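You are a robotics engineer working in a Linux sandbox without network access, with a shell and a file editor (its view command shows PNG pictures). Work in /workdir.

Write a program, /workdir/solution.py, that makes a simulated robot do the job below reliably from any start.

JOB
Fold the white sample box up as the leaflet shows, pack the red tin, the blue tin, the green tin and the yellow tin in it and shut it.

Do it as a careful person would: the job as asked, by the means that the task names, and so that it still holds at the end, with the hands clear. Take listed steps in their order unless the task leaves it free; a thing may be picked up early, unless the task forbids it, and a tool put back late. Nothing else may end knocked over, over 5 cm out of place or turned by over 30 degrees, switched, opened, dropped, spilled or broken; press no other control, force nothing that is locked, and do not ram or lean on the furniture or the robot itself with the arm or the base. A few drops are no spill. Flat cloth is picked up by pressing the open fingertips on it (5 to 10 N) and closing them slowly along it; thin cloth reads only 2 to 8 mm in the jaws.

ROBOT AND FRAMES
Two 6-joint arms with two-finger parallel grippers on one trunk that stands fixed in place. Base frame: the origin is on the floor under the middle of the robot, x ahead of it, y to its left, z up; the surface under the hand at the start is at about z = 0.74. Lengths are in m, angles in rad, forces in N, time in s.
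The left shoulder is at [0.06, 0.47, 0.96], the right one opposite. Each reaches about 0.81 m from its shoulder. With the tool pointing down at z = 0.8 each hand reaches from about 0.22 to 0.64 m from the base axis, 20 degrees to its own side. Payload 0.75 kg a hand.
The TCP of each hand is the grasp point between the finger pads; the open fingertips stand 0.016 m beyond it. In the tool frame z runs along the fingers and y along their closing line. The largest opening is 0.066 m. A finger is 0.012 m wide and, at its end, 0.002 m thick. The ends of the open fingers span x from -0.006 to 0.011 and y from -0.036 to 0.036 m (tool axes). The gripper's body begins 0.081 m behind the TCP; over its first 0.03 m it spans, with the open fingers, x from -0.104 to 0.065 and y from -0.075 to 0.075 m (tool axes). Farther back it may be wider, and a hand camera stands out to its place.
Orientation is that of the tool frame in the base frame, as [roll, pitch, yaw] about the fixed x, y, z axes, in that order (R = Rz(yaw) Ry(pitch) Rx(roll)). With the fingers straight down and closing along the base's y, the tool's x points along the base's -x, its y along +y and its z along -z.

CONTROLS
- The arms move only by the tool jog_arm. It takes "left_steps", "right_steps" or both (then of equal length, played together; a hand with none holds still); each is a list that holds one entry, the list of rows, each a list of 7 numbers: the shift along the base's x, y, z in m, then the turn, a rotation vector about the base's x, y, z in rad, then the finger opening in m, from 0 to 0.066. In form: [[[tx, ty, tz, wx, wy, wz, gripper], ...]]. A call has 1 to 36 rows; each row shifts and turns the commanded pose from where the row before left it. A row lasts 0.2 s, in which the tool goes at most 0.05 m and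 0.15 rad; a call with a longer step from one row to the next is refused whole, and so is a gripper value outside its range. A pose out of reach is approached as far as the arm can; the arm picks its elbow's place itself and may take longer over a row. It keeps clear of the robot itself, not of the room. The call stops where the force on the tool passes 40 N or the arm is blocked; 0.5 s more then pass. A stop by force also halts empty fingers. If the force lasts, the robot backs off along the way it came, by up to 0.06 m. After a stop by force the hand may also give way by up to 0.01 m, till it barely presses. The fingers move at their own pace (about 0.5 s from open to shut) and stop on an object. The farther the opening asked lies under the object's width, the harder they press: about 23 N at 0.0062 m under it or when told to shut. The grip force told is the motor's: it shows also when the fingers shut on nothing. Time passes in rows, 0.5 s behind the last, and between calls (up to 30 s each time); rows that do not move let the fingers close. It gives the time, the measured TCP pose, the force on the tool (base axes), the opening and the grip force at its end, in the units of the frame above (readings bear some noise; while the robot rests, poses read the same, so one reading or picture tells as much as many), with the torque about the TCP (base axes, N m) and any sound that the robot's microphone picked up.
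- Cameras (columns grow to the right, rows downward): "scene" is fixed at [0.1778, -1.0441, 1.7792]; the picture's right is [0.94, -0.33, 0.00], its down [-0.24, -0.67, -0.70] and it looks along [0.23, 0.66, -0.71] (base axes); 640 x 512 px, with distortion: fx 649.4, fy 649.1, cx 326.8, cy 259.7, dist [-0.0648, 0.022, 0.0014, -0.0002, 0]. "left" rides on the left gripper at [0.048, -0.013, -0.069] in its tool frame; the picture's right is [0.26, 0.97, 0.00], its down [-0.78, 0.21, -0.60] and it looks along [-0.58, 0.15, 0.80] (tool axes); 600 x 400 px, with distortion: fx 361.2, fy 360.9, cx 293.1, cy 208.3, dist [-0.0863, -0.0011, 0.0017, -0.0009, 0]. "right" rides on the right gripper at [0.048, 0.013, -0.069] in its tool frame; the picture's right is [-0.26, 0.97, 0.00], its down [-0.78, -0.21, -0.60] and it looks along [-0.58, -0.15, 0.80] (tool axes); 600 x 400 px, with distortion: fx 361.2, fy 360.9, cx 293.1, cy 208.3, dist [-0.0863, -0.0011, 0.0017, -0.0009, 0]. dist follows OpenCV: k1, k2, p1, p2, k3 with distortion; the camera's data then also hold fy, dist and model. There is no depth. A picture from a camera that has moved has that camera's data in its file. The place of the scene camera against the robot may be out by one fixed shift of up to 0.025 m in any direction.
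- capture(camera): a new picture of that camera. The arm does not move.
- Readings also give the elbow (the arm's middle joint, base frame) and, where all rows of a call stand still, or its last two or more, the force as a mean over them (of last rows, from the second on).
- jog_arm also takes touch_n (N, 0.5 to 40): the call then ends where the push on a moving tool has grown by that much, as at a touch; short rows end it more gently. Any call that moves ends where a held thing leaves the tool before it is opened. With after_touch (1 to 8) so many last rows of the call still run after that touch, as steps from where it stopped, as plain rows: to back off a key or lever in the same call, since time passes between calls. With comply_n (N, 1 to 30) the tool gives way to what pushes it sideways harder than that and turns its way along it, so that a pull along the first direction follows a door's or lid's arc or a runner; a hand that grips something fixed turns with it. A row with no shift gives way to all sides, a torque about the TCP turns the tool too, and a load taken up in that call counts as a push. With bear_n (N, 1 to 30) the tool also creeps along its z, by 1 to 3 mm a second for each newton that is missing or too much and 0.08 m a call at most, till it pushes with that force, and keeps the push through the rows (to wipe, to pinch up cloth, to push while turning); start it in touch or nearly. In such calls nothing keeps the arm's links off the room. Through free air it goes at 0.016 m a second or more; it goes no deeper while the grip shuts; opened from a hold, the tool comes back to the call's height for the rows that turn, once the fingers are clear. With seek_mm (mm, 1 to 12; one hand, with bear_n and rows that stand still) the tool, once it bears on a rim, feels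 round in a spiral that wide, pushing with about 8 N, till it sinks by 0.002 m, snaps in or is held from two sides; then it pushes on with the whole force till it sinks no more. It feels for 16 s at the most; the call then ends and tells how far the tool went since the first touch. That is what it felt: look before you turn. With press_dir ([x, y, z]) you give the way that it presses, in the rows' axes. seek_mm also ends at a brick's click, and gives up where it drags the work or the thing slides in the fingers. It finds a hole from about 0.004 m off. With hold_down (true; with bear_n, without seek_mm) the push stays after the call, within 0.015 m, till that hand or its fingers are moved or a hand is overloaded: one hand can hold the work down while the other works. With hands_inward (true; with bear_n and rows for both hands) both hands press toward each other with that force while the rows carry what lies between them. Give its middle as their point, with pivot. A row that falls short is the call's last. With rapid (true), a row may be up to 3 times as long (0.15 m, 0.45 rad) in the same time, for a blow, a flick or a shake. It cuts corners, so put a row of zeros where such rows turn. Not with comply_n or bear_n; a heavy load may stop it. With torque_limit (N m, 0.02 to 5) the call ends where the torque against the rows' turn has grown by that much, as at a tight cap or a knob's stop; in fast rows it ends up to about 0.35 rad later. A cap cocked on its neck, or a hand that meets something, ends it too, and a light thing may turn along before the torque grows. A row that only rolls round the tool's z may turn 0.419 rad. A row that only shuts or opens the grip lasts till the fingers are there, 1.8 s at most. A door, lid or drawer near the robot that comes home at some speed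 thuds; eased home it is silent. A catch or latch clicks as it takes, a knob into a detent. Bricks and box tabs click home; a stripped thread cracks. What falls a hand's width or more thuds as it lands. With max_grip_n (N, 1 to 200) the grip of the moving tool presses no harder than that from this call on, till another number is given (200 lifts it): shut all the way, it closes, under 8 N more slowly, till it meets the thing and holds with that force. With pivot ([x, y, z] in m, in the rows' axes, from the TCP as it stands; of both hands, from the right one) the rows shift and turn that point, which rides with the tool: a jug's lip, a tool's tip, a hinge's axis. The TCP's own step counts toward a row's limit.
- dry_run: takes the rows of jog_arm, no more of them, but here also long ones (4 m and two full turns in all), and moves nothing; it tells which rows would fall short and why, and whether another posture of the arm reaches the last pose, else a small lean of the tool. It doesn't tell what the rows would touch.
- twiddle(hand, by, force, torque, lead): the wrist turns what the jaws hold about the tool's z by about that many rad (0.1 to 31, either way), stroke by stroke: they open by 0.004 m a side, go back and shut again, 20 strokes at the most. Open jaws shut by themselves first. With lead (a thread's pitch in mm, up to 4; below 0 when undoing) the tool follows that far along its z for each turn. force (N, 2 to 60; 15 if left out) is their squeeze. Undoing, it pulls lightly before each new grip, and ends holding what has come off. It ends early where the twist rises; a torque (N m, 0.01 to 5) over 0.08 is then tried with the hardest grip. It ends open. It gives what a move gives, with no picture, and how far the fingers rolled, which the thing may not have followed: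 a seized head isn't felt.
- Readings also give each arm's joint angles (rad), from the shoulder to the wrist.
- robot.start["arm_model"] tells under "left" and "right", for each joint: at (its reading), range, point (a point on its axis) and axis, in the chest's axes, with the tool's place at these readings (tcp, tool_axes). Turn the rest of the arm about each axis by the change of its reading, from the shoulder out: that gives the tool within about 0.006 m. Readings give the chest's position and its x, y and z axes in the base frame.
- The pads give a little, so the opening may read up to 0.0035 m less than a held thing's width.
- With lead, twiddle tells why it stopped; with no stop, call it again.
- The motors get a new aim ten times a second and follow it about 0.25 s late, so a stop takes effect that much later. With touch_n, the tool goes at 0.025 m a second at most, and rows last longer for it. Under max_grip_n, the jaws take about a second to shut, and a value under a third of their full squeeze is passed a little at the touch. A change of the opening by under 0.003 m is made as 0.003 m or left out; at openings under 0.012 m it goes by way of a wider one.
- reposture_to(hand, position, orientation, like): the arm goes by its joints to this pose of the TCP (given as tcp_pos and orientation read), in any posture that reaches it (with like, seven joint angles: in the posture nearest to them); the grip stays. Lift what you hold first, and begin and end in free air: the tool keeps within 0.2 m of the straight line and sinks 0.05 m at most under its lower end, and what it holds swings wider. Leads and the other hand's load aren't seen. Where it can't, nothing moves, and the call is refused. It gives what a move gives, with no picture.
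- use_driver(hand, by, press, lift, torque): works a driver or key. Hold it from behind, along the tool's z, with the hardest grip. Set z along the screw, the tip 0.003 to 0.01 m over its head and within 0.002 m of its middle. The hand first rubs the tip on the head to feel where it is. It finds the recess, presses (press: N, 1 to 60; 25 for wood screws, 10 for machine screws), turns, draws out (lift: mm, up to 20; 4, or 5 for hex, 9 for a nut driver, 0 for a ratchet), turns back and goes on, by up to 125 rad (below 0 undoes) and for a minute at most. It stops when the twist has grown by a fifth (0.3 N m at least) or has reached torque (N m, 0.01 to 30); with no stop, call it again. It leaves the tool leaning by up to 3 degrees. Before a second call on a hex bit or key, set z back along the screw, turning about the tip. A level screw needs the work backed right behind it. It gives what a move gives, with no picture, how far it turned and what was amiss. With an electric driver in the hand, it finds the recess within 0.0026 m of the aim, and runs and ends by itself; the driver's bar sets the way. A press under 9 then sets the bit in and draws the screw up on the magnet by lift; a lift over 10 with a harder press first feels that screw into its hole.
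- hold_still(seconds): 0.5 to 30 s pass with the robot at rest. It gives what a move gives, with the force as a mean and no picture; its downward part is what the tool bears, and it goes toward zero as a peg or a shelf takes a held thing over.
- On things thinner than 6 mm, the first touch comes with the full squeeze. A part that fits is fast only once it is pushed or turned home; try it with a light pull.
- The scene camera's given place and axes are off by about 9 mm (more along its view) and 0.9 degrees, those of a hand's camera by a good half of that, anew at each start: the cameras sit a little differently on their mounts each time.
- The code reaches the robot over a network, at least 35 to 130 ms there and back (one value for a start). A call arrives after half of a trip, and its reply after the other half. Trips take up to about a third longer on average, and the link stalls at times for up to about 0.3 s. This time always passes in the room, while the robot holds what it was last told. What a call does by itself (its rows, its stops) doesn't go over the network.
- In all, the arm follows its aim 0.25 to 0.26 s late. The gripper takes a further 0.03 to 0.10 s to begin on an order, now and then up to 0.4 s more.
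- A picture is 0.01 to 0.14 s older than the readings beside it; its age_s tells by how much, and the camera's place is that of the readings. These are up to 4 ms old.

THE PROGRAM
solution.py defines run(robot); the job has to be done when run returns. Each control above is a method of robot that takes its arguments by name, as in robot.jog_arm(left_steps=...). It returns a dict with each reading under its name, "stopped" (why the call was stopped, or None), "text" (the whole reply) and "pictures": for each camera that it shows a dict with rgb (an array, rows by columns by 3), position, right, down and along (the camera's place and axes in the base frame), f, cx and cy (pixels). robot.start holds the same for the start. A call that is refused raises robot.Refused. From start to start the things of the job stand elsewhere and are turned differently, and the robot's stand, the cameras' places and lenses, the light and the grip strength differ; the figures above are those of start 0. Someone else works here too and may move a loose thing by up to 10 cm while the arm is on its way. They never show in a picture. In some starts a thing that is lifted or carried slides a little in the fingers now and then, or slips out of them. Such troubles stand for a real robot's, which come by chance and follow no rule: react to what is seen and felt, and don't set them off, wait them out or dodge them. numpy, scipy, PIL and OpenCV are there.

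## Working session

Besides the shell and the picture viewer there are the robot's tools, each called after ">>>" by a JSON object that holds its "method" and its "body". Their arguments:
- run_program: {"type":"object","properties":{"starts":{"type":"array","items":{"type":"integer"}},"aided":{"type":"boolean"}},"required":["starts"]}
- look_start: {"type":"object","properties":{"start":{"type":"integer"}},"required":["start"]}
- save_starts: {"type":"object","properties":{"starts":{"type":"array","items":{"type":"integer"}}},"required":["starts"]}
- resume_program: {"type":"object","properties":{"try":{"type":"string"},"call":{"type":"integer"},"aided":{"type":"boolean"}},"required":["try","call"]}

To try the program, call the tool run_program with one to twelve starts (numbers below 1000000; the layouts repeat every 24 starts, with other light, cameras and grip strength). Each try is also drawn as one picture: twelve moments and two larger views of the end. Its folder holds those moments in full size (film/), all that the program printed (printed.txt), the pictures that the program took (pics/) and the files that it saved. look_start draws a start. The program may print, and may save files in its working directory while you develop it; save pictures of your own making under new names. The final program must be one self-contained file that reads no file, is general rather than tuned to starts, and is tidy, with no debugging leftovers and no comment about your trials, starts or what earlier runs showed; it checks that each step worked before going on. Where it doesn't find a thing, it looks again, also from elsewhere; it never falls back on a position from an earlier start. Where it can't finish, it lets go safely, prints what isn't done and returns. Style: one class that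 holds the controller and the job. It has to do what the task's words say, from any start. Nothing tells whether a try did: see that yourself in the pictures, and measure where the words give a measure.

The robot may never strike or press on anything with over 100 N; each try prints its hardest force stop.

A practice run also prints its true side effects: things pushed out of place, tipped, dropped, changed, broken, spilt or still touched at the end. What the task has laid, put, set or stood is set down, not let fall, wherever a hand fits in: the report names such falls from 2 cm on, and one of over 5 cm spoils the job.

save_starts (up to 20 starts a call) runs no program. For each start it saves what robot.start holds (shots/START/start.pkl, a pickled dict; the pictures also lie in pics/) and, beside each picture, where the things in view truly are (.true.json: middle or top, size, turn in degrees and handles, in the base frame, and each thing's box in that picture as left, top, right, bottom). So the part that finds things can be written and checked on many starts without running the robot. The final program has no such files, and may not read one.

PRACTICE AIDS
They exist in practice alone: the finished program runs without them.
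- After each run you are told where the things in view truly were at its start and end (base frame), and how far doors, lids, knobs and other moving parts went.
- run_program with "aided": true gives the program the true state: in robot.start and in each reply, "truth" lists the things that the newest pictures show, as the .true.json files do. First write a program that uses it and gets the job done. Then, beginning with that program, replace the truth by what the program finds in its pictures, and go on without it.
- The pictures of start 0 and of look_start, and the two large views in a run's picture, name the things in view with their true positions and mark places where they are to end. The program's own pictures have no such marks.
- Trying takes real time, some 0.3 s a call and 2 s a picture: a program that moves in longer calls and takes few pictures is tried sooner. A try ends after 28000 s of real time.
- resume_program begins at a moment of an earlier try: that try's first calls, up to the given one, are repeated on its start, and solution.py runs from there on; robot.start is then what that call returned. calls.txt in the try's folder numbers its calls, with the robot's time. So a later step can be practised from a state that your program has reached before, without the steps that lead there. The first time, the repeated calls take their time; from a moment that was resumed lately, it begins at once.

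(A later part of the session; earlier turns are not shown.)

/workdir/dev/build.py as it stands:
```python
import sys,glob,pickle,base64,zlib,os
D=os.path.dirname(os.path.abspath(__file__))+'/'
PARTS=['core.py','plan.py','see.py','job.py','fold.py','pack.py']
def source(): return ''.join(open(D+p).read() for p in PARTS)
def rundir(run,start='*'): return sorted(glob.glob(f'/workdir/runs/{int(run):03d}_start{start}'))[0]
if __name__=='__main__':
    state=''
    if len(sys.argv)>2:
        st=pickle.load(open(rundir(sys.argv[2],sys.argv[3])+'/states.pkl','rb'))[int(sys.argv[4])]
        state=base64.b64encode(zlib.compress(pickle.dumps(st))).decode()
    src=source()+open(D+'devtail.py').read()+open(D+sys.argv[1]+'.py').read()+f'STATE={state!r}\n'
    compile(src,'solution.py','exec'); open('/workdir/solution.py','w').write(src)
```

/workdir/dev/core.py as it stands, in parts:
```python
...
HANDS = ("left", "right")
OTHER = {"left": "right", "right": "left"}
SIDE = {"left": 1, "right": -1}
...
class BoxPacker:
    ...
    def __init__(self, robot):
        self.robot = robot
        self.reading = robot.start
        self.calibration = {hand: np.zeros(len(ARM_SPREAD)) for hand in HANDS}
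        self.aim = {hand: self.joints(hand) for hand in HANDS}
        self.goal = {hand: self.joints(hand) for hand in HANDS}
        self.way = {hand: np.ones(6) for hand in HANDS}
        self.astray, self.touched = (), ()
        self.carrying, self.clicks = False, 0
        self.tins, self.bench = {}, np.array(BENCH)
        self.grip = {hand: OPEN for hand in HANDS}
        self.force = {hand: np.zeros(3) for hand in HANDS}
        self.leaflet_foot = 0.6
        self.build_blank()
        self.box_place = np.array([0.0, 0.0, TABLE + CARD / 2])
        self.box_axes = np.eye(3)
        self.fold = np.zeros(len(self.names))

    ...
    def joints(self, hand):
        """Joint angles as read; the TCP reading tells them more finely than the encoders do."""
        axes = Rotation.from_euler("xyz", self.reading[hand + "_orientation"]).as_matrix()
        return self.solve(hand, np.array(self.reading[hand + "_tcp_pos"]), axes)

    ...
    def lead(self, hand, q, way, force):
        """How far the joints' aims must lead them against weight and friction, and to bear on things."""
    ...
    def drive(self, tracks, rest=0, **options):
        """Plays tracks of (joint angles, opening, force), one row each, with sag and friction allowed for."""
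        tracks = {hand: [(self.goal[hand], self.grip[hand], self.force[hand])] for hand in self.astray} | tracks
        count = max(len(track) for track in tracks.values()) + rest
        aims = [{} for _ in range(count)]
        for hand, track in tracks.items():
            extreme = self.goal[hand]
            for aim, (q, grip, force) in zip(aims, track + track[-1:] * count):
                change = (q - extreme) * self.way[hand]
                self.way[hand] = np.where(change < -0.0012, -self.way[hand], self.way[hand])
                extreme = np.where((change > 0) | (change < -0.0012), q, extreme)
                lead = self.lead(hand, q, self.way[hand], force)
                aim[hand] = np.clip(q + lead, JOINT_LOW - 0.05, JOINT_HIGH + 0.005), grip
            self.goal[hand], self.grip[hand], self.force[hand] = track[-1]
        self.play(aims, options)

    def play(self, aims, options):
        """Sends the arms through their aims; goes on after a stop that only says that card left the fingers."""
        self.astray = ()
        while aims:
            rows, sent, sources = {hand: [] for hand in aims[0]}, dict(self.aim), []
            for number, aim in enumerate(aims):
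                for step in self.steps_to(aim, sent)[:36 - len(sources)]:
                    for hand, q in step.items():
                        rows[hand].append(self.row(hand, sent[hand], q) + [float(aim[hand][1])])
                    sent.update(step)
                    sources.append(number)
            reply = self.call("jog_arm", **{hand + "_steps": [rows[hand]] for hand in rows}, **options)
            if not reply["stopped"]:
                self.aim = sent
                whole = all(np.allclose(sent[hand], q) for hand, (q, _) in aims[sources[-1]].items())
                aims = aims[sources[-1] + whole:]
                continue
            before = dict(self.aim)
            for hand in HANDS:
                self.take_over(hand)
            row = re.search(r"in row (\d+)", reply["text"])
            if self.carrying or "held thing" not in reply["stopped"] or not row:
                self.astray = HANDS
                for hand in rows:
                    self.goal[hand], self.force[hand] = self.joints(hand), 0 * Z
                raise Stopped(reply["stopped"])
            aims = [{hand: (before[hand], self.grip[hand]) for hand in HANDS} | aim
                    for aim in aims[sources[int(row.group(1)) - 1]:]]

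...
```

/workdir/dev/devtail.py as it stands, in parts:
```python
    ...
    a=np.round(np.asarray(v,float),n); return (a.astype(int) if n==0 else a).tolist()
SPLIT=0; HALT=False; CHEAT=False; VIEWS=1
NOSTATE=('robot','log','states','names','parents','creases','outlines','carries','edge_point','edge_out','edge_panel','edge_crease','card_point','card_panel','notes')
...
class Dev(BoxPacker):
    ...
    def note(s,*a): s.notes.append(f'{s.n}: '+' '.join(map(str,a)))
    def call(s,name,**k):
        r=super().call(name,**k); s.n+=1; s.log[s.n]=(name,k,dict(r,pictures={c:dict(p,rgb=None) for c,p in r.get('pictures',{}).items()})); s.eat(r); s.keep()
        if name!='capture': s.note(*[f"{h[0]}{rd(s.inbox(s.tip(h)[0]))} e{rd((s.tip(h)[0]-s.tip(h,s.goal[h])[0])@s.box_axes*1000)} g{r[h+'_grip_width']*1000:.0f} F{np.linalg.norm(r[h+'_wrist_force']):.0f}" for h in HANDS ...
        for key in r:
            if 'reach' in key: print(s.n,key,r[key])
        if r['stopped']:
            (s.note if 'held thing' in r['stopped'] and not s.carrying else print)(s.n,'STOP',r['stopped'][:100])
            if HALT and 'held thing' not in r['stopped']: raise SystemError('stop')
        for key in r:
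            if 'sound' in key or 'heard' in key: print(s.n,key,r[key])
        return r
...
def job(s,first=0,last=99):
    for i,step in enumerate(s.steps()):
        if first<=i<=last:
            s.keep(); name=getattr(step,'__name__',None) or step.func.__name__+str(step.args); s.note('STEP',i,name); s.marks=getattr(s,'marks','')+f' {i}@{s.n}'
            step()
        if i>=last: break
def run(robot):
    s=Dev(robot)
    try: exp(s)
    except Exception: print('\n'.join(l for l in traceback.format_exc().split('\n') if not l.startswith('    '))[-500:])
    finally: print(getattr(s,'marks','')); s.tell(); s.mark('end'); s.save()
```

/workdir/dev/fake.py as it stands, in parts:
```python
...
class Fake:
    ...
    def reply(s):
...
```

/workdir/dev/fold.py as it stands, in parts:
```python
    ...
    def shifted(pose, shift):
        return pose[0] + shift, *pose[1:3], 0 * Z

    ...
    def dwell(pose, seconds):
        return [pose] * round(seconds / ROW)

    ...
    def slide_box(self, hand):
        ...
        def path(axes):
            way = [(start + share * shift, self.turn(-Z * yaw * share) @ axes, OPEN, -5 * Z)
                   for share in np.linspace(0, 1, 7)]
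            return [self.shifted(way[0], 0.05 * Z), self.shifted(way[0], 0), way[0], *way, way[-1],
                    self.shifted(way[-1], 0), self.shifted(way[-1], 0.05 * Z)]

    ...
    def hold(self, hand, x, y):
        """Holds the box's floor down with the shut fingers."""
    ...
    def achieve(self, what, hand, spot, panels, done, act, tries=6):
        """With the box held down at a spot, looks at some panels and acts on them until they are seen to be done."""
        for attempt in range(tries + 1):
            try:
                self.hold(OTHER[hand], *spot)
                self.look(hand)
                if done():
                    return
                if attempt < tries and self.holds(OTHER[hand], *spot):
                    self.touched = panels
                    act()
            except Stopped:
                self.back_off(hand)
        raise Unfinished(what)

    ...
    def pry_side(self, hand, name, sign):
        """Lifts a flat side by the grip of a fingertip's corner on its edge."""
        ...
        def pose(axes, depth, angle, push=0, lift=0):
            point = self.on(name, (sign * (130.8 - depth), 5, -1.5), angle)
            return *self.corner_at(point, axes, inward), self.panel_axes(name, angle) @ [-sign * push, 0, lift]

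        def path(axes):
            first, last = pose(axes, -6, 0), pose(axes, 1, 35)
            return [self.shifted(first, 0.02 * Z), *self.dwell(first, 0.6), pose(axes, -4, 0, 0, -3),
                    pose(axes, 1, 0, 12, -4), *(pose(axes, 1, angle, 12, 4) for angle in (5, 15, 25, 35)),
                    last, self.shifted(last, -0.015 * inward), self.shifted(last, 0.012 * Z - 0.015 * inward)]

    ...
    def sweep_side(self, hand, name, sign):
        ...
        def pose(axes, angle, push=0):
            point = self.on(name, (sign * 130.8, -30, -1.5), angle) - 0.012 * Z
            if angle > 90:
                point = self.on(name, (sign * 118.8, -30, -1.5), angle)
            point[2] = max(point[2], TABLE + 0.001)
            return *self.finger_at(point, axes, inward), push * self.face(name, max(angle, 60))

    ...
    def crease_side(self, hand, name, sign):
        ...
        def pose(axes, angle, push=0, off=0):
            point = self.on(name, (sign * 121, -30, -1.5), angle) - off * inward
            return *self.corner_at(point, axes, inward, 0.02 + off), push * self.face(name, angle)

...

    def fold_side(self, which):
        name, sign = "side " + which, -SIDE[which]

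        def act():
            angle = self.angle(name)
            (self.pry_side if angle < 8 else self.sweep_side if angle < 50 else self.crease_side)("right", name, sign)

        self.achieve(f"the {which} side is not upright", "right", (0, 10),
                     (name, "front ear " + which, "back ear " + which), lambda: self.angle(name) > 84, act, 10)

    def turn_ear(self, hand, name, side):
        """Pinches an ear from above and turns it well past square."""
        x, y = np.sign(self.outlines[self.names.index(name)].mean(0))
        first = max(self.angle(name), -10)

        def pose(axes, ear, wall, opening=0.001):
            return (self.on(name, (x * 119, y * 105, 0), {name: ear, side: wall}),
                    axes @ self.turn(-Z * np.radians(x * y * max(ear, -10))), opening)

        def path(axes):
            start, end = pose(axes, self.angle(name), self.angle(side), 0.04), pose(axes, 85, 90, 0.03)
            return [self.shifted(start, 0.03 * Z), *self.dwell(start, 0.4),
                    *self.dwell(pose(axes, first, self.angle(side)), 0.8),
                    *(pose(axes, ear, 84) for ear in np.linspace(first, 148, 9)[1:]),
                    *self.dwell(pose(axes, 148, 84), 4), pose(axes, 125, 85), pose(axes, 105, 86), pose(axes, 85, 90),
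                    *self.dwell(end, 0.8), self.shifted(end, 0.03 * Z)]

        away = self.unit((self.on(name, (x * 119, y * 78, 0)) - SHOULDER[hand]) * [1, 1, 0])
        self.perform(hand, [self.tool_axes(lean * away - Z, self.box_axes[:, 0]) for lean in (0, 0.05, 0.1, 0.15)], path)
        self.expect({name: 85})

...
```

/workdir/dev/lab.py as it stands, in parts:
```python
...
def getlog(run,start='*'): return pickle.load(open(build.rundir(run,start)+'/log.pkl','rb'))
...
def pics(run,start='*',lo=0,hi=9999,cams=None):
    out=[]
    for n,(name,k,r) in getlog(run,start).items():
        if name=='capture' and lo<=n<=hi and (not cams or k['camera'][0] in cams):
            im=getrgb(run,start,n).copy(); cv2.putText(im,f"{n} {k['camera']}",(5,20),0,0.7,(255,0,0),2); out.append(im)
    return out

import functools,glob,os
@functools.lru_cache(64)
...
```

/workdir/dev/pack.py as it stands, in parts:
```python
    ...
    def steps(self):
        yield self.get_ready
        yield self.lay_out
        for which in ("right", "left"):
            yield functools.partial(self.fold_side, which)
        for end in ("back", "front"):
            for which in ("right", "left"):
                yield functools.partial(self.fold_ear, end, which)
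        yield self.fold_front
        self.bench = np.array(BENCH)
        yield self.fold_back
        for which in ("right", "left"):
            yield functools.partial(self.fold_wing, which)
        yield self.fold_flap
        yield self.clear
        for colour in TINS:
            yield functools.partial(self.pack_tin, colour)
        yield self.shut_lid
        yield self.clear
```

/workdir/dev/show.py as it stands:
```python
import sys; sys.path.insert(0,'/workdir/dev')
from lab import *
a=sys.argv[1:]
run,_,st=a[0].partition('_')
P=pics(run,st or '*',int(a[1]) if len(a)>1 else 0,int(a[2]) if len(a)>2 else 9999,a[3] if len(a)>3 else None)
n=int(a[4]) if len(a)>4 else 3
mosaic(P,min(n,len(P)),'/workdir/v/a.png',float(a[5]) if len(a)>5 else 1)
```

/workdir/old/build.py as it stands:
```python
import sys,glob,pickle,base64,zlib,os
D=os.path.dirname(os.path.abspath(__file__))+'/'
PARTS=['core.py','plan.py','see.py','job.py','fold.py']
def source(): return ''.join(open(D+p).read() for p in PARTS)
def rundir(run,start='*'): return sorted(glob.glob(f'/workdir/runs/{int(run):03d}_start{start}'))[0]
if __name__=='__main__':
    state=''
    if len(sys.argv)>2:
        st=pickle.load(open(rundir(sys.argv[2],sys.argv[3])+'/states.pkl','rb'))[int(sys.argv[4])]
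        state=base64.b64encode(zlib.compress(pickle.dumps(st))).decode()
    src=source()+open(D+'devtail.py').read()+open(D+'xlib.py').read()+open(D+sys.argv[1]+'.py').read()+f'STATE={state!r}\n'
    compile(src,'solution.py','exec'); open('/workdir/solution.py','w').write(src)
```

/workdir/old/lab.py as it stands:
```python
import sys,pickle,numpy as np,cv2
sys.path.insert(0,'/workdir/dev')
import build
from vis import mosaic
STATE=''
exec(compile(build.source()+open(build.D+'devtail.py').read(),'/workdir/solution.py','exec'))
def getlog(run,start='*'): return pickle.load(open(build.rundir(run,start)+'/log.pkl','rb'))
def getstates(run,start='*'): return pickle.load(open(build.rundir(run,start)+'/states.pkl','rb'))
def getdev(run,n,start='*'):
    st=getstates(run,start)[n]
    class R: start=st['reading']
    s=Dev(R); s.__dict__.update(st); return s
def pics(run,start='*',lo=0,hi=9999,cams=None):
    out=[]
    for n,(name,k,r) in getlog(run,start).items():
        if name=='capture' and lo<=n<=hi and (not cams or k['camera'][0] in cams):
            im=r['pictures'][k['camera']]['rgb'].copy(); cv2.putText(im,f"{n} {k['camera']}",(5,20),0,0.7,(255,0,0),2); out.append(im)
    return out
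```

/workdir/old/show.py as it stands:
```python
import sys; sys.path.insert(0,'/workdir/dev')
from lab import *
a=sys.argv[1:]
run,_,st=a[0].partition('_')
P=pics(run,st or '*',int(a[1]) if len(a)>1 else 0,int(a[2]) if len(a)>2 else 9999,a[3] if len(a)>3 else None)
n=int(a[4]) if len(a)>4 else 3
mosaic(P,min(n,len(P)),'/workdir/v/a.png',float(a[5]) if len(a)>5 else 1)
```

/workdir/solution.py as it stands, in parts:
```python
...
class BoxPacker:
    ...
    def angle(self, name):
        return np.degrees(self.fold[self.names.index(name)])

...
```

```bash
cd /workdir && python3 - <<'E'
p='dev/fold.py'; s=open(p).read()
s=s.replace("""            return [self.shifted(way[0], 0.05 * Z), self.shifted(way[0], 0), way[0], *way, way[-1],
                    self.shifted(way[-1], 0), self.shifted(way[-1], 0.05 * Z)]""","""            return [self.shifted(way[0], 0.05 * Z), self.shifted(way[0], 0), *self.dwell(way[0], 0.6), *way,
                    *self.dwell(way[-1], 0.6), self.shifted(way[-1], 0), self.shifted(way[-1], 0.05 * Z)]""")
s=s.replace("(sign * (130.8 - depth), 5, -1.5)","(sign * (130.8 - depth), -55, -1.5)")
s=s.replace("(sign * 130.8, -30, -1.5)","(sign * 130.8, -45, -1.5)").replace("(sign * 118.8, -30, -1.5)","(sign * 118.8, -45, -1.5)").replace("(sign * 121, -30, -1.5)","(sign * 121, -45, -1.5)")
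old=s[s.index("    def fold_side(self, which):"):s.index("    def turn_ear(")]
new='''    def lift_side(self, which):
        name = "side " + which
        self.achieve(f"the {which} side does not come off the table", "right", (0, -50), (name,),
                     lambda: self.angle(name) > 8, lambda: self.pry_side("right", name, -SIDE[which]))

    def fold_side(self, which):
        name, sign = "side " + which, -SIDE[which]

        def act():
            (self.sweep_side if self.angle(name) < 50 else self.crease_side)("right", name, sign)

        self.achieve(f"the {which} side is not upright", "right", (0, -3),
                     (name, "front ear " + which, "back ear " + which), lambda: self.angle(name) > 84, act)

'''
s=s.replace(old,new)
s=s.replace("""        for attempt in range(tries + 1):
            try:
                self.hold(""","""        self.effort = dict.fromkeys(HANDS, 1.0)
        for attempt in range(tries + 1):
            try:
                self.hold(""")
open(p,'w').write(s)
p='dev/core.py'; s=open(p).read()
s=s.replace("""        self.leaflet_foot = 0.6
""","""        self.effort = dict.fromkeys(HANDS, 1.0)
        self.leaflet_foot = 0.6
""")
s=s.replace("lead = self.lead(hand, q, self.way[hand], force)","lead = self.lead(hand, q, self.way[hand], self.effort[hand] * force)")
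s=s.replace("""                    self.goal[hand], self.force[hand] = self.joints(hand), 0 * Z
                raise""","""                    self.goal[hand], self.force[hand] = self.joints(hand), 0 * Z
                    self.effort[hand] *= 1 if f"({OTHER[hand]} hand)" in reply["stopped"] else 0.85
                raise""")
open(p,'w').write(s)
p='dev/pack.py'; s=open(p).read()
s=s.replace("""        for which in ("right", "left"):
            yield functools.partial(self.fold_side, which)
""","""        for step, which in itertools.product((self.lift_side, self.fold_side), ("right", "left")):
            yield functools.partial(step, which)
""")
open(p,'w').write(s)
p='dev/devtail.py'; s=open(p).read()
s=s.replace("s.note('STEP',i,name)","s.note('STEP',i,name,round(time.time()-T0),round(time.process_time()))")
s=s.replace("SPLIT=0;","T0=time.time(); MAXSTOP=4; SPLIT=0;")
s=s.replace("            if HALT and","            s.stops=getattr(s,'stops',0)+('held thing' not in r['stopped'])\n            if s.stops>MAXSTOP: raise SystemError('stops')\n            if HALT and")
s=s.replace("r['stopped'][:100]","r['stopped'][11:60]")
s=s.replace("if not l.startswith('    '))[-500:])","if not l.startswith('    ')).replace('\\n  File \"solution.py\", line','')[-300:])")
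open(p,'w').write(s)
p='dev/lab.py'; s=open(p).read()
s=s[:s.index("import functools,glob,os")]+'''
def getrgb(run,start,n,cam): return cv2.imread(build.rundir(run,start)+f'/pics/{n+1:03d}_{cam}.png')[...,::-1].copy()
'''
s=s.replace("im=getrgb(run,start,n).copy();","im=r['pictures'][k['camera']]['rgb']; im=getrgb(run,start,n,k['camera']) if im is None else im.copy();")
open(p,'w').write(s)
E
cat > dev/f.sh <<'E'
#!/bin/bash
python3 /workdir/dev/fake.py "$@" 2>&1 | grep -e why -e Unf -e '!!' -e Error -e ==
E
chmod +x dev/f.sh; ls runs/046*/pics | tail -4; grep snap runs/046*/notes.txt | tail -2
cat > dev/xa.py <<'E'
def exp(s):
    global CHEAT,VIEWS; CHEAT=True; VIEWS=2
    job(s)
E
python3 dev/build.py xa; dev/f.sh & dev/f.sh 7 -.213 .296; wait
```

```text
289_left.json
289_left.png
294_right.json
294_right.png
245: snap left touched ('side right', 'front ear right', 'back ear right')
250: snap right touched ()
==  0@0 1@42 2@44 3@62 4@71 5@95 6@112 7@128 8@136 9@152 10@160 11@191 12@224 13@236 14@248 15@255 16@258 17@276 18@293 19@311 20@329 21@352 353 1072
==  0@0 1@42 2@44 3@62 4@69 5@93 6@106 7@122 8@130 9@146 10@154 11@185 12@213 13@225 14@237 15@244 16@247 17@265 18@282 19@300 20@318 21@341 342 1036
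```

```bash
cd /workdir && python3 - <<'E'
p='dev/lab.py'; s=open(p).read()
s=s[:s.index("def getrgb")]+'''import functools,glob,os
@functools.lru_cache(64)
def picfiles(run,start='*'):
    caps=[n for n,(name,k,r) in getlog(run,start).items() if name=='capture']
    fs=sorted(glob.glob(build.rundir(run,start)+'/pics/*.png'),key=lambda f:int(os.path.basename(f).split('_')[0]))
    return dict(zip(caps,fs[-len(caps):]))
def getrgb(run,start,n,cam):
    f=picfiles(run,start)[n]; assert cam in os.path.basename(f)
    return cv2.imread(f)[...,::-1].copy()
'''
open(p,'w').write(s)
E
ls runs/046*/pics/*.png | wc -l; grep -c capture runs/046*/calls.txt
```

```text
67
64
```

>>> {"method": "run_program", "body": {"starts": [7,0,2,17], "aided": true}}

```text
start 7: the program ran to its end; ended at 1734 s after 534 calls; force stops 2, the hardest at 40 N; side effects: none; picture: runs/047_start7/film.png
truly, at the start (base frame, m): white sample box middle [0.433, 0.072, 0.741], turned 1.0 degrees; red tin middle [0.402, -0.24, 0.754], turned -100.0 degrees; white sample box inside top [0.433, 0.074, 0.743], turned 1.0 degrees; blue tin middle [0.479, -0.237, 0.754], turned -91.0 degrees; green tin middle [0.557, -0.234, 0.754], turned -82.0 degrees; yellow tin middle [0.635, -0.231, 0.754], turned -73.0 degrees; white sample box left side middle [0.321, 0.07, 0.741], turned to 0.0 degrees (shut 90.0, open 0.0); tin carrier middle [0.518, -0.235, 0.743], turned -88.0 degrees; green cloth middle [0.51, -0.414, 0.758], its own corners [[0.488, -0.306, 0.741], [0.493, -0.423, 0.745], [0.501, -0.579, 0.741], [0.6, -0.346, 0.741]], 38% lying open; white sample box left front ear middle [0.324, -0.032, 0.741], turned to -0.0 degrees (shut 90.0, open 0.0); white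 sample box left back ear middle [0.32, 0.17, 0.741], turned to 0.0 degrees (shut 90.0, open 0.0); white sample box front wall middle [0.435, -0.029, 0.741], turned to -0.0 degrees (shut 90.0, open 0.0); white sample box wall top middle [0.436, -0.052, 0.741], turned to -0.0 degrees (shut 90.0, open 0.0); white sample box back wall middle [0.43, 0.174, 0.741], turned to -0.0 degrees (shut 90.0, open 0.0); white sample box inner wall middle [0.436, -0.074, 0.741], turned to -0.0 degrees (shut 90.0, open 0.0); white sample box right side middle [0.544, 0.075, 0.741], turned to 0.0 degrees (shut 90.0, open 0.0)
truly, at the end (base frame, m): white sample box middle [0.403, 0.004, 0.741], turned 5.0 degrees; white sample box inside top [0.403, 0.006, 0.743], turned 5.0 degrees; blue tin middle [0.439, 0.037, 0.751], turned -23.0 degrees; green tin middle [0.365, -0.027, 0.751], turned -11.0 degrees; yellow tin middle [0.445, -0.02, 0.751], turned 0.0 degrees; white sample box lid flap middle [0.399, 0.052, 0.925], turned to 56.3 degrees (shut 90.0, open 0.0); white sample box left lid wing middle [0.31, 0.064, 0.845], turned to 89.1 degrees (shut 90.0, open 0.0); white sample box lid middle [0.395, 0.088, 0.847], turned to 52.2 degrees (shut 90.0, open 0.0); white sample box right lid wing middle [0.481, 0.081, 0.845], turned to 98.0 degrees (shut 90.0, open 0.0); white sample box left back ear middle [0.327, 0.077, 0.761], turned to 86.6 degrees (shut 90.0, open 0.0); white sample box back wall middle [0.394, 0.097, 0.757], turned to 53.7 degrees (shut 90.0, open 0.0); white sample box left side middle [0.312, -0.005, 0.761], turned to 89.9 degrees (shut 90.0, open 0.0); white sample box wall top middle [0.411, -0.074, 0.781], turned to 81.6 degrees (shut 90.0, open 0.0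); white sample box inner wall middle [0.411, -0.07, 0.762], turned to 97.2 degrees (shut 90.0, open 0.0); white sample box front wall middle [0.411, -0.077, 0.761], turned to 89.3 degrees (shut 90.0, open 0.0); green cloth middle [0.51, -0.414, 0.758], its own corners [[0.488, -0.306, 0.741], [0.493, -0.423, 0.745], [0.501, -0.579, 0.741], [0.6, -0.346, 0.741]], 38% lying open
truly, parts that move: white sample box left side turns from 90 (shut) to 0 (open) degrees: 0 at the start, 0 to 160 on the way, 89.9 at the end; white sample box left front ear turns from 90 (shut) to 0 (open) degrees: -0 at the start, -76.5 to 140.8 on the way, 89.5 at the end; white sample box left back ear turns from 90 (shut) to 0 (open) degrees: 0 at the start, -76.5 to 141.4 on the way, 86.6 at the end; white sample box front wall turns from 90 (shut) to 0 (open) degrees: -0 at the start, -0 to 90.9 on the way, 89.3 at the end; white sample box wall top turns from 90 (shut) to 0 (open) degrees: -0 at the start, -0 to 97.2 on the way, 81.6 at the end; white sample box back wall turns from 90 (shut) to 0 (open) degrees: -0 at the start, -0 to 91.9 on the way, 53.7 at the end; white sample box inner wall turns from 90 (shut) to 0 (open) degrees: -0 at the start, -0 to 108.9 on the way, 97.2 at the end; white sample box right side turns from 90 (shut) to 0 (open) degrees: 0 at the start, 0 to 158.4 on the way, 89.8 at the end
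129 STOP row 22 (right hand): the force on the tool passed
150 STOP row 21 (right hand): the force on the tool passed
269 heard click, click
Traceback (most recent call last): 1641, in run 1646, in exp 1637, in job 1507, in shut_lid
<run_path>.Unfinished: the lid is not shut

 0@0 1@40 2@46 3@67 4@86 5@116 6@179 7@198 8@208 9@226 10@236 11@276 12@320 13@350 14@378 15@391 16@394 17@412 18@429 19@447 20@465
534  box [403, 4, 741] y5 t0 sL=90 feL?=90 beL=87 front?=89 rim=82 back=54 inner?=97 sR=90 wL=89 flap=56 lid=52 wR=98 beR=87 feR?=90
== end @534 t=1733

start 0: the program ran to its end; ended at 193 s after 72 calls; force stops 0; side effects: none; picture: runs/047_start0/film.png
truly, at the start (base frame, m): white sample box middle [0.427, 0.019, 0.741], turned 24.0 degrees; red tin middle [0.343, -0.239, 0.754], turned -101.0 degrees; white sample box inside top [0.426, 0.021, 0.743], turned 24.0 degrees; blue tin middle [0.421, -0.238, 0.754], turned -92.0 degrees; green tin middle [0.499, -0.237, 0.754], turned -83.0 degrees; yellow tin middle [0.577, -0.236, 0.754], turned -74.0 degrees; tin carrier middle [0.46, -0.237, 0.743], turned -89.0 degrees; green cloth middle [0.51, -0.464, 0.758], its own corners [[0.488, -0.356, 0.741], [0.493, -0.473, 0.745], [0.501, -0.629, 0.741], [0.6, -0.395, 0.741]], 38% lying open; white sample box left back ear middle [0.285, 0.065, 0.741], turned to 0.0 degrees (shut 90.0, open 0.0); white sample box left side middle [0.326, -0.026, 0.741], turned to 0.0 degrees (shut 90.0, open 0.0); white sample box back wall middle [0.385, 0.112, 0.741], turned to -0.0 degrees (shut 90.0, open 0.0); white sample box inner wall middle [0.487, -0.114, 0.741], turned to -0.0 degrees (shut 90.0, open 0.0); white sample box left lid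 wing middle [0.252, 0.16, 0.741], turned to 0.0 degrees (shut 90.0, open 0.0); white sample box left front ear middle [0.368, -0.12, 0.741], turned to 0.0 degrees (shut 90.0, open 0.0); white sample box wall top middle [0.478, -0.094, 0.741], turned to -0.0 degrees (shut 90.0, open 0.0); leaflet middle [0.753, -0.414, 0.873], turned -89.0 degrees
truly, at the end (base frame, m): white sample box middle [0.401, 0.005, 0.742], turned 17.0 degrees; red tin middle [0.343, -0.239, 0.754], turned -101.0 degrees; white sample box inside top [0.4, 0.007, 0.743], turned 17.0 degrees; blue tin middle [0.421, -0.238, 0.754], turned -92.0 degrees; green tin middle [0.499, -0.237, 0.754], turned -83.0 degrees; yellow tin middle [0.577, -0.236, 0.754], turned -74.0 degrees; white sample box back wall middle [0.372, 0.102, 0.742], turned to -0.0 degrees (shut 90.0, open 0.0); white sample box left side middle [0.295, -0.027, 0.742], turned to 0.0 degrees (shut 90.0, open 0.0); white sample box front wall middle [0.43, -0.092, 0.742], turned to 0.0 degrees (shut 90.0, open 0.0); white sample box right side middle [0.507, 0.037, 0.742], turned to 0.0 degrees (shut 90.0, open 0.0); white sample box wall top middle [0.437, -0.114, 0.742], turned to -0.0 degrees (shut 90.0, open 0.0); white sample box left back ear middle [0.266, 0.069, 0.742], turned to 0.0 degrees (shut 90.0, open 0.0); white sample box left front ear middle [0.324, -0.125, 0.742], turned to 0.0 degrees (shut 90.0, open 0.0); white sample box right back ear middle [0.478, 0.133, 0.742], turned to 0.0 degrees (shut 90.0, open 0.0); white sample box inner wall middle [0.443, -0.135, 0.742], turned to -0.0 degrees (shut 90.0, open 0.0); white sample box right front ear middle [0.537, -0.061, 0.742], turned to 0.0 degrees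 (shut 90.0, open 0.0)
truly, parts that move: white sample box left back ear turns from 90 (shut) to 0 (open) degrees: 0 at the start, 0 to 0 on the way, 0 at the end; white sample box left side turns from 90 (shut) to 0 (open) degrees: 0 at the start, 0 to 0 on the way, 0 at the end; white sample box back wall turns from 90 (shut) to 0 (open) degrees: -0 at the start, -0 to -0 on the way, -0 at the end; white sample box inner wall turns from 90 (shut) to 0 (open) degrees: -0 at the start, -0 to -0 on the way, -0 at the end; white sample box left lid wing turns from 90 (shut) to 0 (open) degrees: 0 at the start, 0 to 0 on the way, -0 at the end; white sample box left front ear turns from 90 (shut) to 0 (open) degrees: 0 at the start, 0 to 0 on the way, 0 at the end; white sample box wall top turns from 90 (shut) to 0 (open) degrees: -0 at the start, -0 to -0 on the way, -0 at the end; white sample box lid turns from 90 (shut) to 0 (open) degrees: -0 at the start, -0 to -0 on the way, 0 at the end
Traceback (most recent call last): 1641, in run 1646, in exp 1637, in job 1042, in lift_side 967, in achieve 955, in hold 940, in place_box
<run_path>.Unfinished: the box could not be slid to where both hands reach it

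 0@0 1@44 2@46
72  box [401, 5, 742] y17 t0 
== end @72 t=193

start 2: the program ran to its end; ended at 195 s after 69 calls; force stops 0; side effects: none; picture: runs/047_start2/film.png
truly, at the start (base frame, m): white sample box middle [0.471, -0.059, 0.745], turned -4.0 degrees; red tin middle [0.319, -0.265, 0.754], turned -101.0 degrees; white sample box inside top [0.471, -0.057, 0.747], turned -4.0 degrees; blue tin middle [0.397, -0.264, 0.754], turned -92.0 degrees; green tin middle [0.475, -0.263, 0.754], turned -83.0 degrees; yellow tin middle [0.553, -0.262, 0.754], turned -74.0 degrees; white sample box left back ear middle [0.368, 0.05, 0.743], turned to -0.0 degrees (shut 90.0, open 0.0); white sample box left side middle [0.36, -0.051, 0.742], turned to 0.0 degrees (shut 90.0, open 0.0); white sample box back wall middle [0.479, 0.042, 0.746], turned to -0.6 degrees (shut 90.0, open 0.0); white sample box left lid wing middle [0.385, 0.148, 0.742], turned to 0.1 degrees (shut 90.0, open 0.0); white sample box lid middle [0.486, 0.138, 0.745], turned to 0.0 degrees (shut 90.0, open 0.0); white sample box left front ear middle [0.353, -0.153, 0.742], turned to 0.6 degrees (shut 90.0, open 0.0); tin carrier middle [0.436, -0.264, 0.743], turned -89.0 degrees; green cloth middle [0.46, -0.464, 0.758], its own corners [[0.438, -0.356, 0.741], [0.443, -0.473, 0.745], [0.451, -0.629, 0.741], [0.55, -0.395, 0.741]], 38% lying open; white sample box front wall middle [0.464, -0.16, 0.745], turned to 0.8 degrees (shut 90.0, open 0.0); white sample box wall top middle [0.462, -0.183, 0.746], turned to 0.4 degrees (shut 90.0, open 0.0)
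truly, at the end (base frame, m): white sample box middle [0.402, -0.009, 0.743], turned -9.0 degrees; red tin middle [0.319, -0.265, 0.754], turned -101.0 degrees; white sample box inside top [0.403, -0.007, 0.744], turned -9.0 degrees; blue tin middle [0.397, -0.264, 0.754], turned -92.0 degrees; green tin middle [0.475, -0.263, 0.754], turned -83.0 degrees; yellow tin middle [0.553, -0.262, 0.754], turned -74.0 degrees; white sample box back wall middle [0.419, 0.091, 0.743], turned to -0.0 degrees (shut 90.0, open 0.0); white sample box front wall middle [0.386, -0.109, 0.743], turned to 0.5 degrees (shut 90.0, open 0.0); white sample box left side middle [0.293, 0.009, 0.742], turned to 1.3 degrees (shut 90.0, open 0.0); white sample box right side middle [0.512, -0.026, 0.745], turned to 1.6 degrees (shut 90.0, open 0.0); white sample box wall top middle [0.383, -0.131, 0.743], turned to 0.7 degrees (shut 90.0, open 0.0); white sample box left back ear middle [0.309, 0.108, 0.742], turned to -0.0 degrees (shut 90.0, open 0.0); white sample box right back ear middle [0.528, 0.073, 0.745], turned to -1.9 degrees (shut 90.0, open 0.0); white sample box inner wall middle [0.379, -0.153, 0.744], turned to 0.4 degrees (shut 90.0, open 0.0); white sample box left front ear middle [0.277, -0.092, 0.742], turned to 0.5 degrees (shut 90.0, open 0.0); white sample box right front ear middle [0.496, -0.128, 0.745], turned to -0.0 degrees (shut 90.0, open 0.0)
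truly, parts that move: white sample box left back ear turns from 90 (shut) to 0 (open) degrees: -0 at the start, -0 to -0 on the way, -0 at the end; white sample box left side turns from 90 (shut) to 0 (open) degrees: 0 at the start, 0 to 1.3 on the way, 1.3 at the end; white sample box back wall turns from 90 (shut) to 0 (open) degrees: -0.6 at the start, -0.8 to 0.2 on the way, -0 at the end; white sample box left lid wing turns from 90 (shut) to 0 (open) degrees: 0.1 at the start, 0.1 to 0.1 on the way, 0.1 at the end; white sample box lid turns from 90 (shut) to 0 (open) degrees: 0 at the start, 0 to 0 on the way, 0 at the end; white sample box left front ear turns from 90 (shut) to 0 (open) degrees: 0.6 at the start, 0.5 to 0.6 on the way, 0.5 at the end; white sample box front wall turns from 90 (shut) to 0 (open) degrees: 0.8 at the start, 0.5 to 0.8 on the way, 0.5 at the end; white sample box wall top turns from 90 (shut) to 0 (open) degrees: 0.4 at the start, 0.4 to 0.8 on the way, 0.7 at the end
Traceback (most recent call last): 1641, in run 1646, in exp 1637, in job 1042, in lift_side 967, in achieve 955, in hold 940, in place_box
<run_path>.Unfinished: the box could not be slid to where both hands reach it

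 0@0 1@40 2@42
69  box [402, -9, 743] y-9 t1 sL=1 sR=2 beR=-2
== end @69 t=195

start 17: the program ran to its end; ended at 199 s after 73 calls; force stops 0; side effects: none; picture: runs/047_start17/film.png
truly, at the start (base frame, m): white sample box middle [0.428, 0.016, 0.741], turned -15.0 degrees; red tin middle [0.389, -0.212, 0.754], turned -105.0 degrees; white sample box inside top [0.428, 0.017, 0.743], turned -15.0 degrees; blue tin middle [0.467, -0.217, 0.754], turned -96.0 degrees; green tin middle [0.545, -0.221, 0.754], turned -87.0 degrees; yellow tin middle [0.623, -0.226, 0.754], turned -78.0 degrees; white sample box left side middle [0.32, 0.044, 0.741], turned to 0.0 degrees (shut 90.0, open 0.0); white sample box left back ear middle [0.346, 0.141, 0.741], turned to 0.0 degrees (shut 90.0, open 0.0); white sample box back wall middle [0.454, 0.114, 0.741], turned to -0.0 degrees (shut 90.0, open 0.0); white sample box left front ear middle [0.294, -0.055, 0.741], turned to 0.0 degrees (shut 90.0, open 0.0); white sample box front wall middle [0.402, -0.082, 0.741], turned to -0.0 degrees (shut 90.0, open 0.0); white sample box left lid wing middle [0.381, 0.235, 0.741], turned to 0.0 degrees (shut 90.0, open 0.0); white sample box wall top middle [0.396, -0.104, 0.741], turned to -0.0 degrees (shut 90.0, open 0.0); white sample box lid middle [0.478, 0.207, 0.741], turned to -0.0 degrees (shut 90.0, open 0.0); white sample box inner wall middle [0.39, -0.126, 0.741], turned to 0.0 degrees (shut 90.0, open 0.0); white sample box right side middle [0.535, -0.013, 0.741], turned to 0.0 degrees (shut 90.0, open 0.0)
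truly, at the end (base frame, m): white sample box middle [0.391, 0.027, 0.742], turned -12.0 degrees; red tin middle [0.389, -0.212, 0.754], turned -105.0 degrees; white sample box inside top [0.392, 0.028, 0.743], turned -12.0 degrees; blue tin middle [0.467, -0.217, 0.754], turned -96.0 degrees; green tin middle [0.545, -0.221, 0.754], turned -87.0 degrees; yellow tin middle [0.623, -0.226, 0.754], turned -78.0 degrees; white sample box front wall middle [0.37, -0.072, 0.742], turned to 0.0 degrees (shut 90.0, open 0.0); white sample box back wall middle [0.412, 0.126, 0.742], turned to -0.0 degrees (shut 90.0, open 0.0); white sample box left side middle [0.282, 0.05, 0.742], turned to 0.0 degrees (shut 90.0, open 0.0); white sample box right side middle [0.5, 0.004, 0.742], turned to 0.0 degrees (shut 90.0, open 0.0); white sample box wall top middle [0.365, -0.095, 0.742], turned to -0.0 degrees (shut 90.0, open 0.0); white sample box inner wall middle [0.361, -0.117, 0.742], turned to -0.0 degrees (shut 90.0, open 0.0); white sample box left front ear middle [0.261, -0.05, 0.742], turned to 0.0 degrees (shut 90.0, open 0.0); white sample box left back ear middle [0.304, 0.148, 0.742], turned to 0.0 degrees (shut 90.0, open 0.0); white sample box right front ear middle [0.478, -0.096, 0.742], turned to 0.0 degrees (shut 90.0, open 0.0); white sample box right back ear middle [0.521, 0.102, 0.742], turned to 0.0 degrees (shut 90.0, open 0.0)
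truly, parts that move: white sample box left side turns from 90 (shut) to 0 (open) degrees: 0 at the start, 0 to 0 on the way, 0 at the end; white sample box left back ear turns from 90 (shut) to 0 (open) degrees: 0 at the start, 0 to 0 on the way, 0 at the end; white sample box back wall turns from 90 (shut) to 0 (open) degrees: -0 at the start, -0 to -0 on the way, -0 at the end; white sample box left front ear turns from 90 (shut) to 0 (open) degrees: 0 at the start, 0 to 0 on the way, 0 at the end; white sample box front wall turns from 90 (shut) to 0 (open) degrees: -0 at the start, -0 to -0 on the way, 0 at the end; white sample box left lid wing turns from 90 (shut) to 0 (open) degrees: 0 at the start, 0 to 0 on the way, 0 at the end; white sample box wall top turns from 90 (shut) to 0 (open) degrees: -0 at the start, -0 to -0 on the way, -0 at the end; white sample box lid turns from 90 (shut) to 0 (open) degrees: -0 at the start, -0 to -0 on the way, 0 at the end
Traceback (most recent call last): 1641, in run 1646, in exp 1637, in job 1042, in lift_side 967, in achieve 955, in hold 940, in place_box
<run_path>.Unfinished: the box could not be slid to where both hands reach it

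 0@0 1@40 2@46
73  box [391, 27, 742] y-12 t0 
== end @73 t=198
```

```bash
cd /workdir
grep STEP runs/047_start7/notes.txt | tr '\n' ';'; grep STEP runs/047_start0/notes.txt; for s in 0 2 17; do grep -e slide -e gauge -e calib runs/047_start$s/notes.txt | cut -c1-150; done; ls -la --time-style=full-iso runs/047*/film.png
```

```text
0: STEP 0 get_ready 0 0;40: STEP 1 lay_out 78 9;46: STEP 2 lift_side('right',) 88 10;67: STEP 3 lift_side('left',) 151 11;86: STEP 4 fold_side('right',) 224 12;116: STEP 5 fold_side('left',) 340 14;179: STEP 6 fold_ear('back', 'right') 545 17;198: STEP 7 fold_ear('back', 'left') 614 18;208: STEP 8 fold_ear('front', 'right') 663 19;226: STEP 9 fold_ear('front', 'left') 715 20;236: STEP 10 fold_front 755 21;276: STEP 11 fold_back 888 22;320: STEP 12 fold_wing('right',) 1090 25;350: STEP 13 fold_wing('left',) 1273 30;378: STEP 14 fold_flap 1428 33;391: STEP 15 clear 1496 34;394: STEP 16 pack_tin('red',) 1506 34;412: STEP 17 pack_tin('blue',) 1540 35;429: STEP 18 pack_tin('green',) 1575 35;447: STEP 19 pack_tin('yellow',) 1606 36;465: STEP 20 shut_lid 1639 36;0: STEP 0 get_ready 0 0
44: STEP 1 lay_out 85 9
46: STEP 2 lift_side('right',) 88 9
44: calib [0.96, 0.99, 0.98, 0.96, 0.96, 0.95, 0.94, 0.99, 0.98, 0.99, 0.94, 0.97, 0.9, 0.99]
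44: gauge (array([-0.0027, -0.001 ,  0.0005]), np.float64(0.0023160403529948193), array([0.427, 0.019, 0.741]))
51: l[-38, 0, 12] e[-1, 2, -40] g66 F20 box [403, 11, 742] y20 t0  <slide_box
52: l[-38, 1, 50] e[-1, 2, -2] g66 F8 box [403, 11, 742] y20 t0  <slide_box
56: l[-9, -2, 36] e[1, 3, -16] g66 F9 box [403, 7, 742] y18 t0  <slide_box
57: l[-10, -1, 50] e[1, 4, -2] g66 F10 box [403, 7, 742] y18 t0  <slide_box
61: l[-8, -1, 38] e[1, 1, -14] g66 F16 box [402, 7, 742] y18 t0  <slide_box
62: l[-8, 1, 53] e[1, 2, 1] g66 F13 box [402, 7, 742] y18 t0  <slide_box
66: l[-8, 1, 36] e[0, 3, -16] g66 F10 box [402, 5, 741] y17 t0  <slide_box
67: l[-8, 2, 52] e[-1, 3, 0] g66 F9 box [402, 5, 741] y17 t0  <slide_box
71: l[-8, 6, 35] e[0, 6, -17] g66 F8 box [401, 5, 742] y17 t0  <slide_box
72: l[-8, 6, 51] e[0, 6, -1] g66 F8 box [401, 5, 742] y17 t0  <slide_box
40: calib [0.86, 0.95, 0.95, 0.94, 0.97, 0.9, 0.95, 0.93, 0.86, 0.98, 0.94, 0.92]
40: gauge (array([-0.0105, -0.0018, -0.0035]), np.float64(-0.004229583934982004), array([ 0.4709, -0.0589,  0.745 ]))
48: r[-56, 39, 2] e[17, -12, -50] g66 F4 box [419, -19, 743] y-7 t1 sL=1 sR=2 beR=-1 <slide_box
49: r[-73, 51, 49] e[0, 1, -3] g66 F8 box [415, -15, 743] y-8 t1 sL=1 sR=2 <slide_box
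53: r[-14, 11, 36] e[0, 1, -16] g66 F10 box [403, -10, 743] y-8 t1 sL=1 sR=2 <slide_box
54: r[-14, 10, 50] e[0, 0, -2] g66 F9 box [403, -10, 743] y-8 t1 sL=1 sR=2 <slide_box
58: r[0, 4, 34] e[2, -2, -18] g66 F10 box [403, -9, 743] y-8 t1 sL=1 sR=2 <slide_box
59: r[-2, 5, 51] e[-1, 0, -1] g66 F9 box [403, -9, 743] y-8 t1 sL=1 sR=2 <slide_box
63: r[2, 4, 36] e[3, -2, -16] g66 F8 box [403, -8, 743] y-8 t1 sL=1 sR=2 beR=-2 <slide_box
64: r[-1, 4, 50] e[0, -1, -2] g66 F7 box [403, -8, 743] y-8 t1 sL=1 sR=2 beR=-2 <slide_box
68: r[3, 3, 37] e[4, -2, -15] g66 F10 box [402, -9, 743] y-9 t1 sL=1 sR=2 beR=-2 <slide_box
69: r[0, 4, 51] e[2, -1, -1] g66 F8 box [402, -9, 743] y-9 t1 sL=1 sR=2 beR=-2 <slide_box
40: calib [0.85, 0.92, 0.94, 0.99, 1.0, 0.99, 0.9, 0.98, 0.93, 0.97, 0.99, 0.98, 0.95, 1.0, 0.94]
40: gauge (array([0.003 , 0.0014, 0.0005]), np.float64(0.007913284777152363), array([0.428, 0.016, 0.741]))
52: l[-42, 3, 10] e[-1, 1, -42] g66 F14 box [394, 29, 742] y-14 t0  <slide_box
53: l[-41, 2, 49] e[-1, -1, -3] g66 F9 box [394, 29, 742] y-14 t0  <slide_box
57: l[-5, -3, 34] e[-1, -1, -18] g66 F8 box [389, 31, 742] y-14 t0  <slide_box
58: l[-5, -4, 49] e[0, -2, -3] g66 F9 box [389, 31, 742] y-14 t0  <slide_box
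62: l[2, -5, 34] e[1, -3, -18] g66 F9 box [391, 28, 742] y-12 t0  <slide_box
63: l[1, -5, 49] e[0, -2, -3] g66 F9 box [391, 28, 742] y-12 t0  <slide_box
67: l[-3, -2, 33] e[-1, -3, -19] g66 F9 box [390, 28, 741] y-12 t0  <slide_box
68: l[-2, -3, 47] e[0, -3, -5] g66 F10 box [390, 28, 741] y-12 t0  <slide_box
72: l[-2, -3, 32] e[0, -3, -20] g66 F10 box [391, 27, 742] y-12 t0  <slide_box
73: l[-2, -3, 49] e[0, -3, -3] g66 F9 box [391, 27, 742] y-12 t0  <slide_box
-rw-r--r-- 1 agent agent 1279871 1970-01-01 00:00:00.000000000 +0000 runs/047_start0/film.png
-rw-r--r-- 1 agent agent 1222439 1970-01-01 00:00:00.000000000 +0000 runs/047_start17/film.png
-rw-r--r-- 1 agent agent 1205936 1970-01-01 00:00:00.000000000 +0000 runs/047_start2/film.png
-rw-r--r-- 1 agent agent 1171435 1970-01-01 00:00:00.000000000 +0000 runs/047_start7/film.png
```

```bash
cd /workdir && awk -F: '$1>=465 && $1<=492' runs/047_start7/notes.txt | sed -E 's/ (sL|sR|feL|feR|beL|beR|front|rim|inner)\??=-?[0-9]+//g' | cut -c1-190; python3 dev/show.py 47_7 465 495 lr 3 0.8
```

```text
465: snap left touched ()
465: STEP 20 shut_lid 1639 36
466: r[-71, -375, 279] e[0, 0, -1] g66 F12 box [394, -1, 741] y1 t0 back=34 wL=89 flap=56 lid=24 wR=99 <travel
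467: r[-72, -376, 279] e[-1, -2, -1] g66 F13 box [394, -1, 741] y1 t0 back=34 wL=89 flap=56 lid=24 wR=99 <travel
468: l[-116, 130, 280] e[1, 0, -3] g66 F10 box [394, -1, 741] y1 t0 back=34 wL=89 flap=56 lid=24 wR=99 <travel
469: snap left touched ()
470: r[-2, -104, 62] e[-2, -2, 2] g0 F7 box [394, -1, 741] y1 t0 back?=34 wL=89 flap=56 lid?=24 wR?=99 <travel
471: r[-3, -89, 26] e[-3, -2, 2] g0 F14 box [394, -1, 741] y1 t0 back?=34 wL?=89 flap=56 lid?=24 wR?=99 <brace_front
472: l[-39, 263, 259] e[-39, 29, 168] g66 F6 box [394, -1, 741] y1 t0 back?=34 wL?=89 flap=56 lid?=24 wR?=99 <travel
473: l[-1, 232, 89] e[-1, -2, -1] g66 F5 box [394, -1, 741] y1 t0 back?=34 wL?=89 flap=56 lid=24 wR=99 <travel
474: l[0, 82, 50] e[0, 29, 10] g66 F13 box [394, -1, 741] y1 t0 back=78 wL?=89 flap?=56 lid=44 wR=99 <lower_lid
475: l[2, 52, 41] e[2, -1, 0] g66 F17 box [396, -3, 741] y1 t0 back=91 wL?=89 flap=56 lid=75 wR?=99 <lower_lid
476: r[-3, -117, 70] e[-3, -2, 0] g0 F15 box [396, -4, 741] y1 t0 back=91 wL?=89 flap=56 lid=74 wR=99 <shut_lid
477: r[-3, -166, 117] e[-3, -2, 0] g66 F8 box [396, -4, 741] y1 t0 back=91 wL=89 flap=56 lid=74 wR=99 <travel
478: snap right touched ('back', 'lid', 'flap')
479: r[-61, -156, 146] e[-1, -1, 0] g66 F14 box [396, -5, 741] y1 t0 back=91 wL=89 flap=56 lid=74 wR=99 <travel
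480: snap right touched ('back', 'lid', 'flap')
481: r[-2, -106, 95] e[-2, -1, 2] g0 F10 box [396, -5, 741] y1 t0 back=91 wL=89 flap=56 lid=74 wR=99 <travel
482: r[0, -72, 70] e[0, -2, 4] g0 F14 box [398, -5, 742] y1 t0 back=85 wL?=89 flap=59 lid=81 wR?=99 <tuck_flap
483: l[2, 54, 35] e[2, 1, -2] g66 F19 r[0, -75, 50] e[0, -2, 5] g0 F11 box [398, -5, 741] y2 t0 back=86 wL?=89 flap=45 lid=88 wR?=99 <tuck_flap
484: r[1, -94, 30] e[1, -7, 6] g0 F29 box [398, -5, 741] y2 t0 back=91 wL?=89 flap=58 lid=83 wR?=99 <tuck_flap
485: l[3, 52, 39] e[3, -1, 5] g64 F29 box [399, -4, 741] y2 t0 back=92 wL?=89 flap=60 lid=82 wR?=99 <press_lid
486: l[1, 58, 82] e[1, 0, -2] g66 F8 box [398, 1, 741] y2 t0 back=91 wL?=89 flap=58 lid=82 wR?=99 <press_lid
487: r[-3, -116, 70] e[-3, -1, 0] g0 F16 box [398, 1, 741] y2 t0 back=79 wL=89 flap=56 lid=66 wR=98 <shut_lid
488: r[-74, -373, 279] e[-2, -1, -1] g66 F14 box [398, 1, 741] y2 t0 back=78 wL=89 flap=56 lid=65 wR=98 <travel
489: l[0, 96, 181] e[0, 0, -3] g66 F15 box [398, 1, 741] y2 t0 back=53 wL=89 flap=56 lid=50 wR=98 <travel
490: snap left touched ('back', 'lid', 'flap')
491: l[-55, 112, 177] e[0, -2, -1] g66 F16 box [398, 1, 741] y2 t0 back=53 wL=89 flap=56 lid=50 wR=98 <travel
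492: snap left touched ('back', 'lid', 'flap')
```

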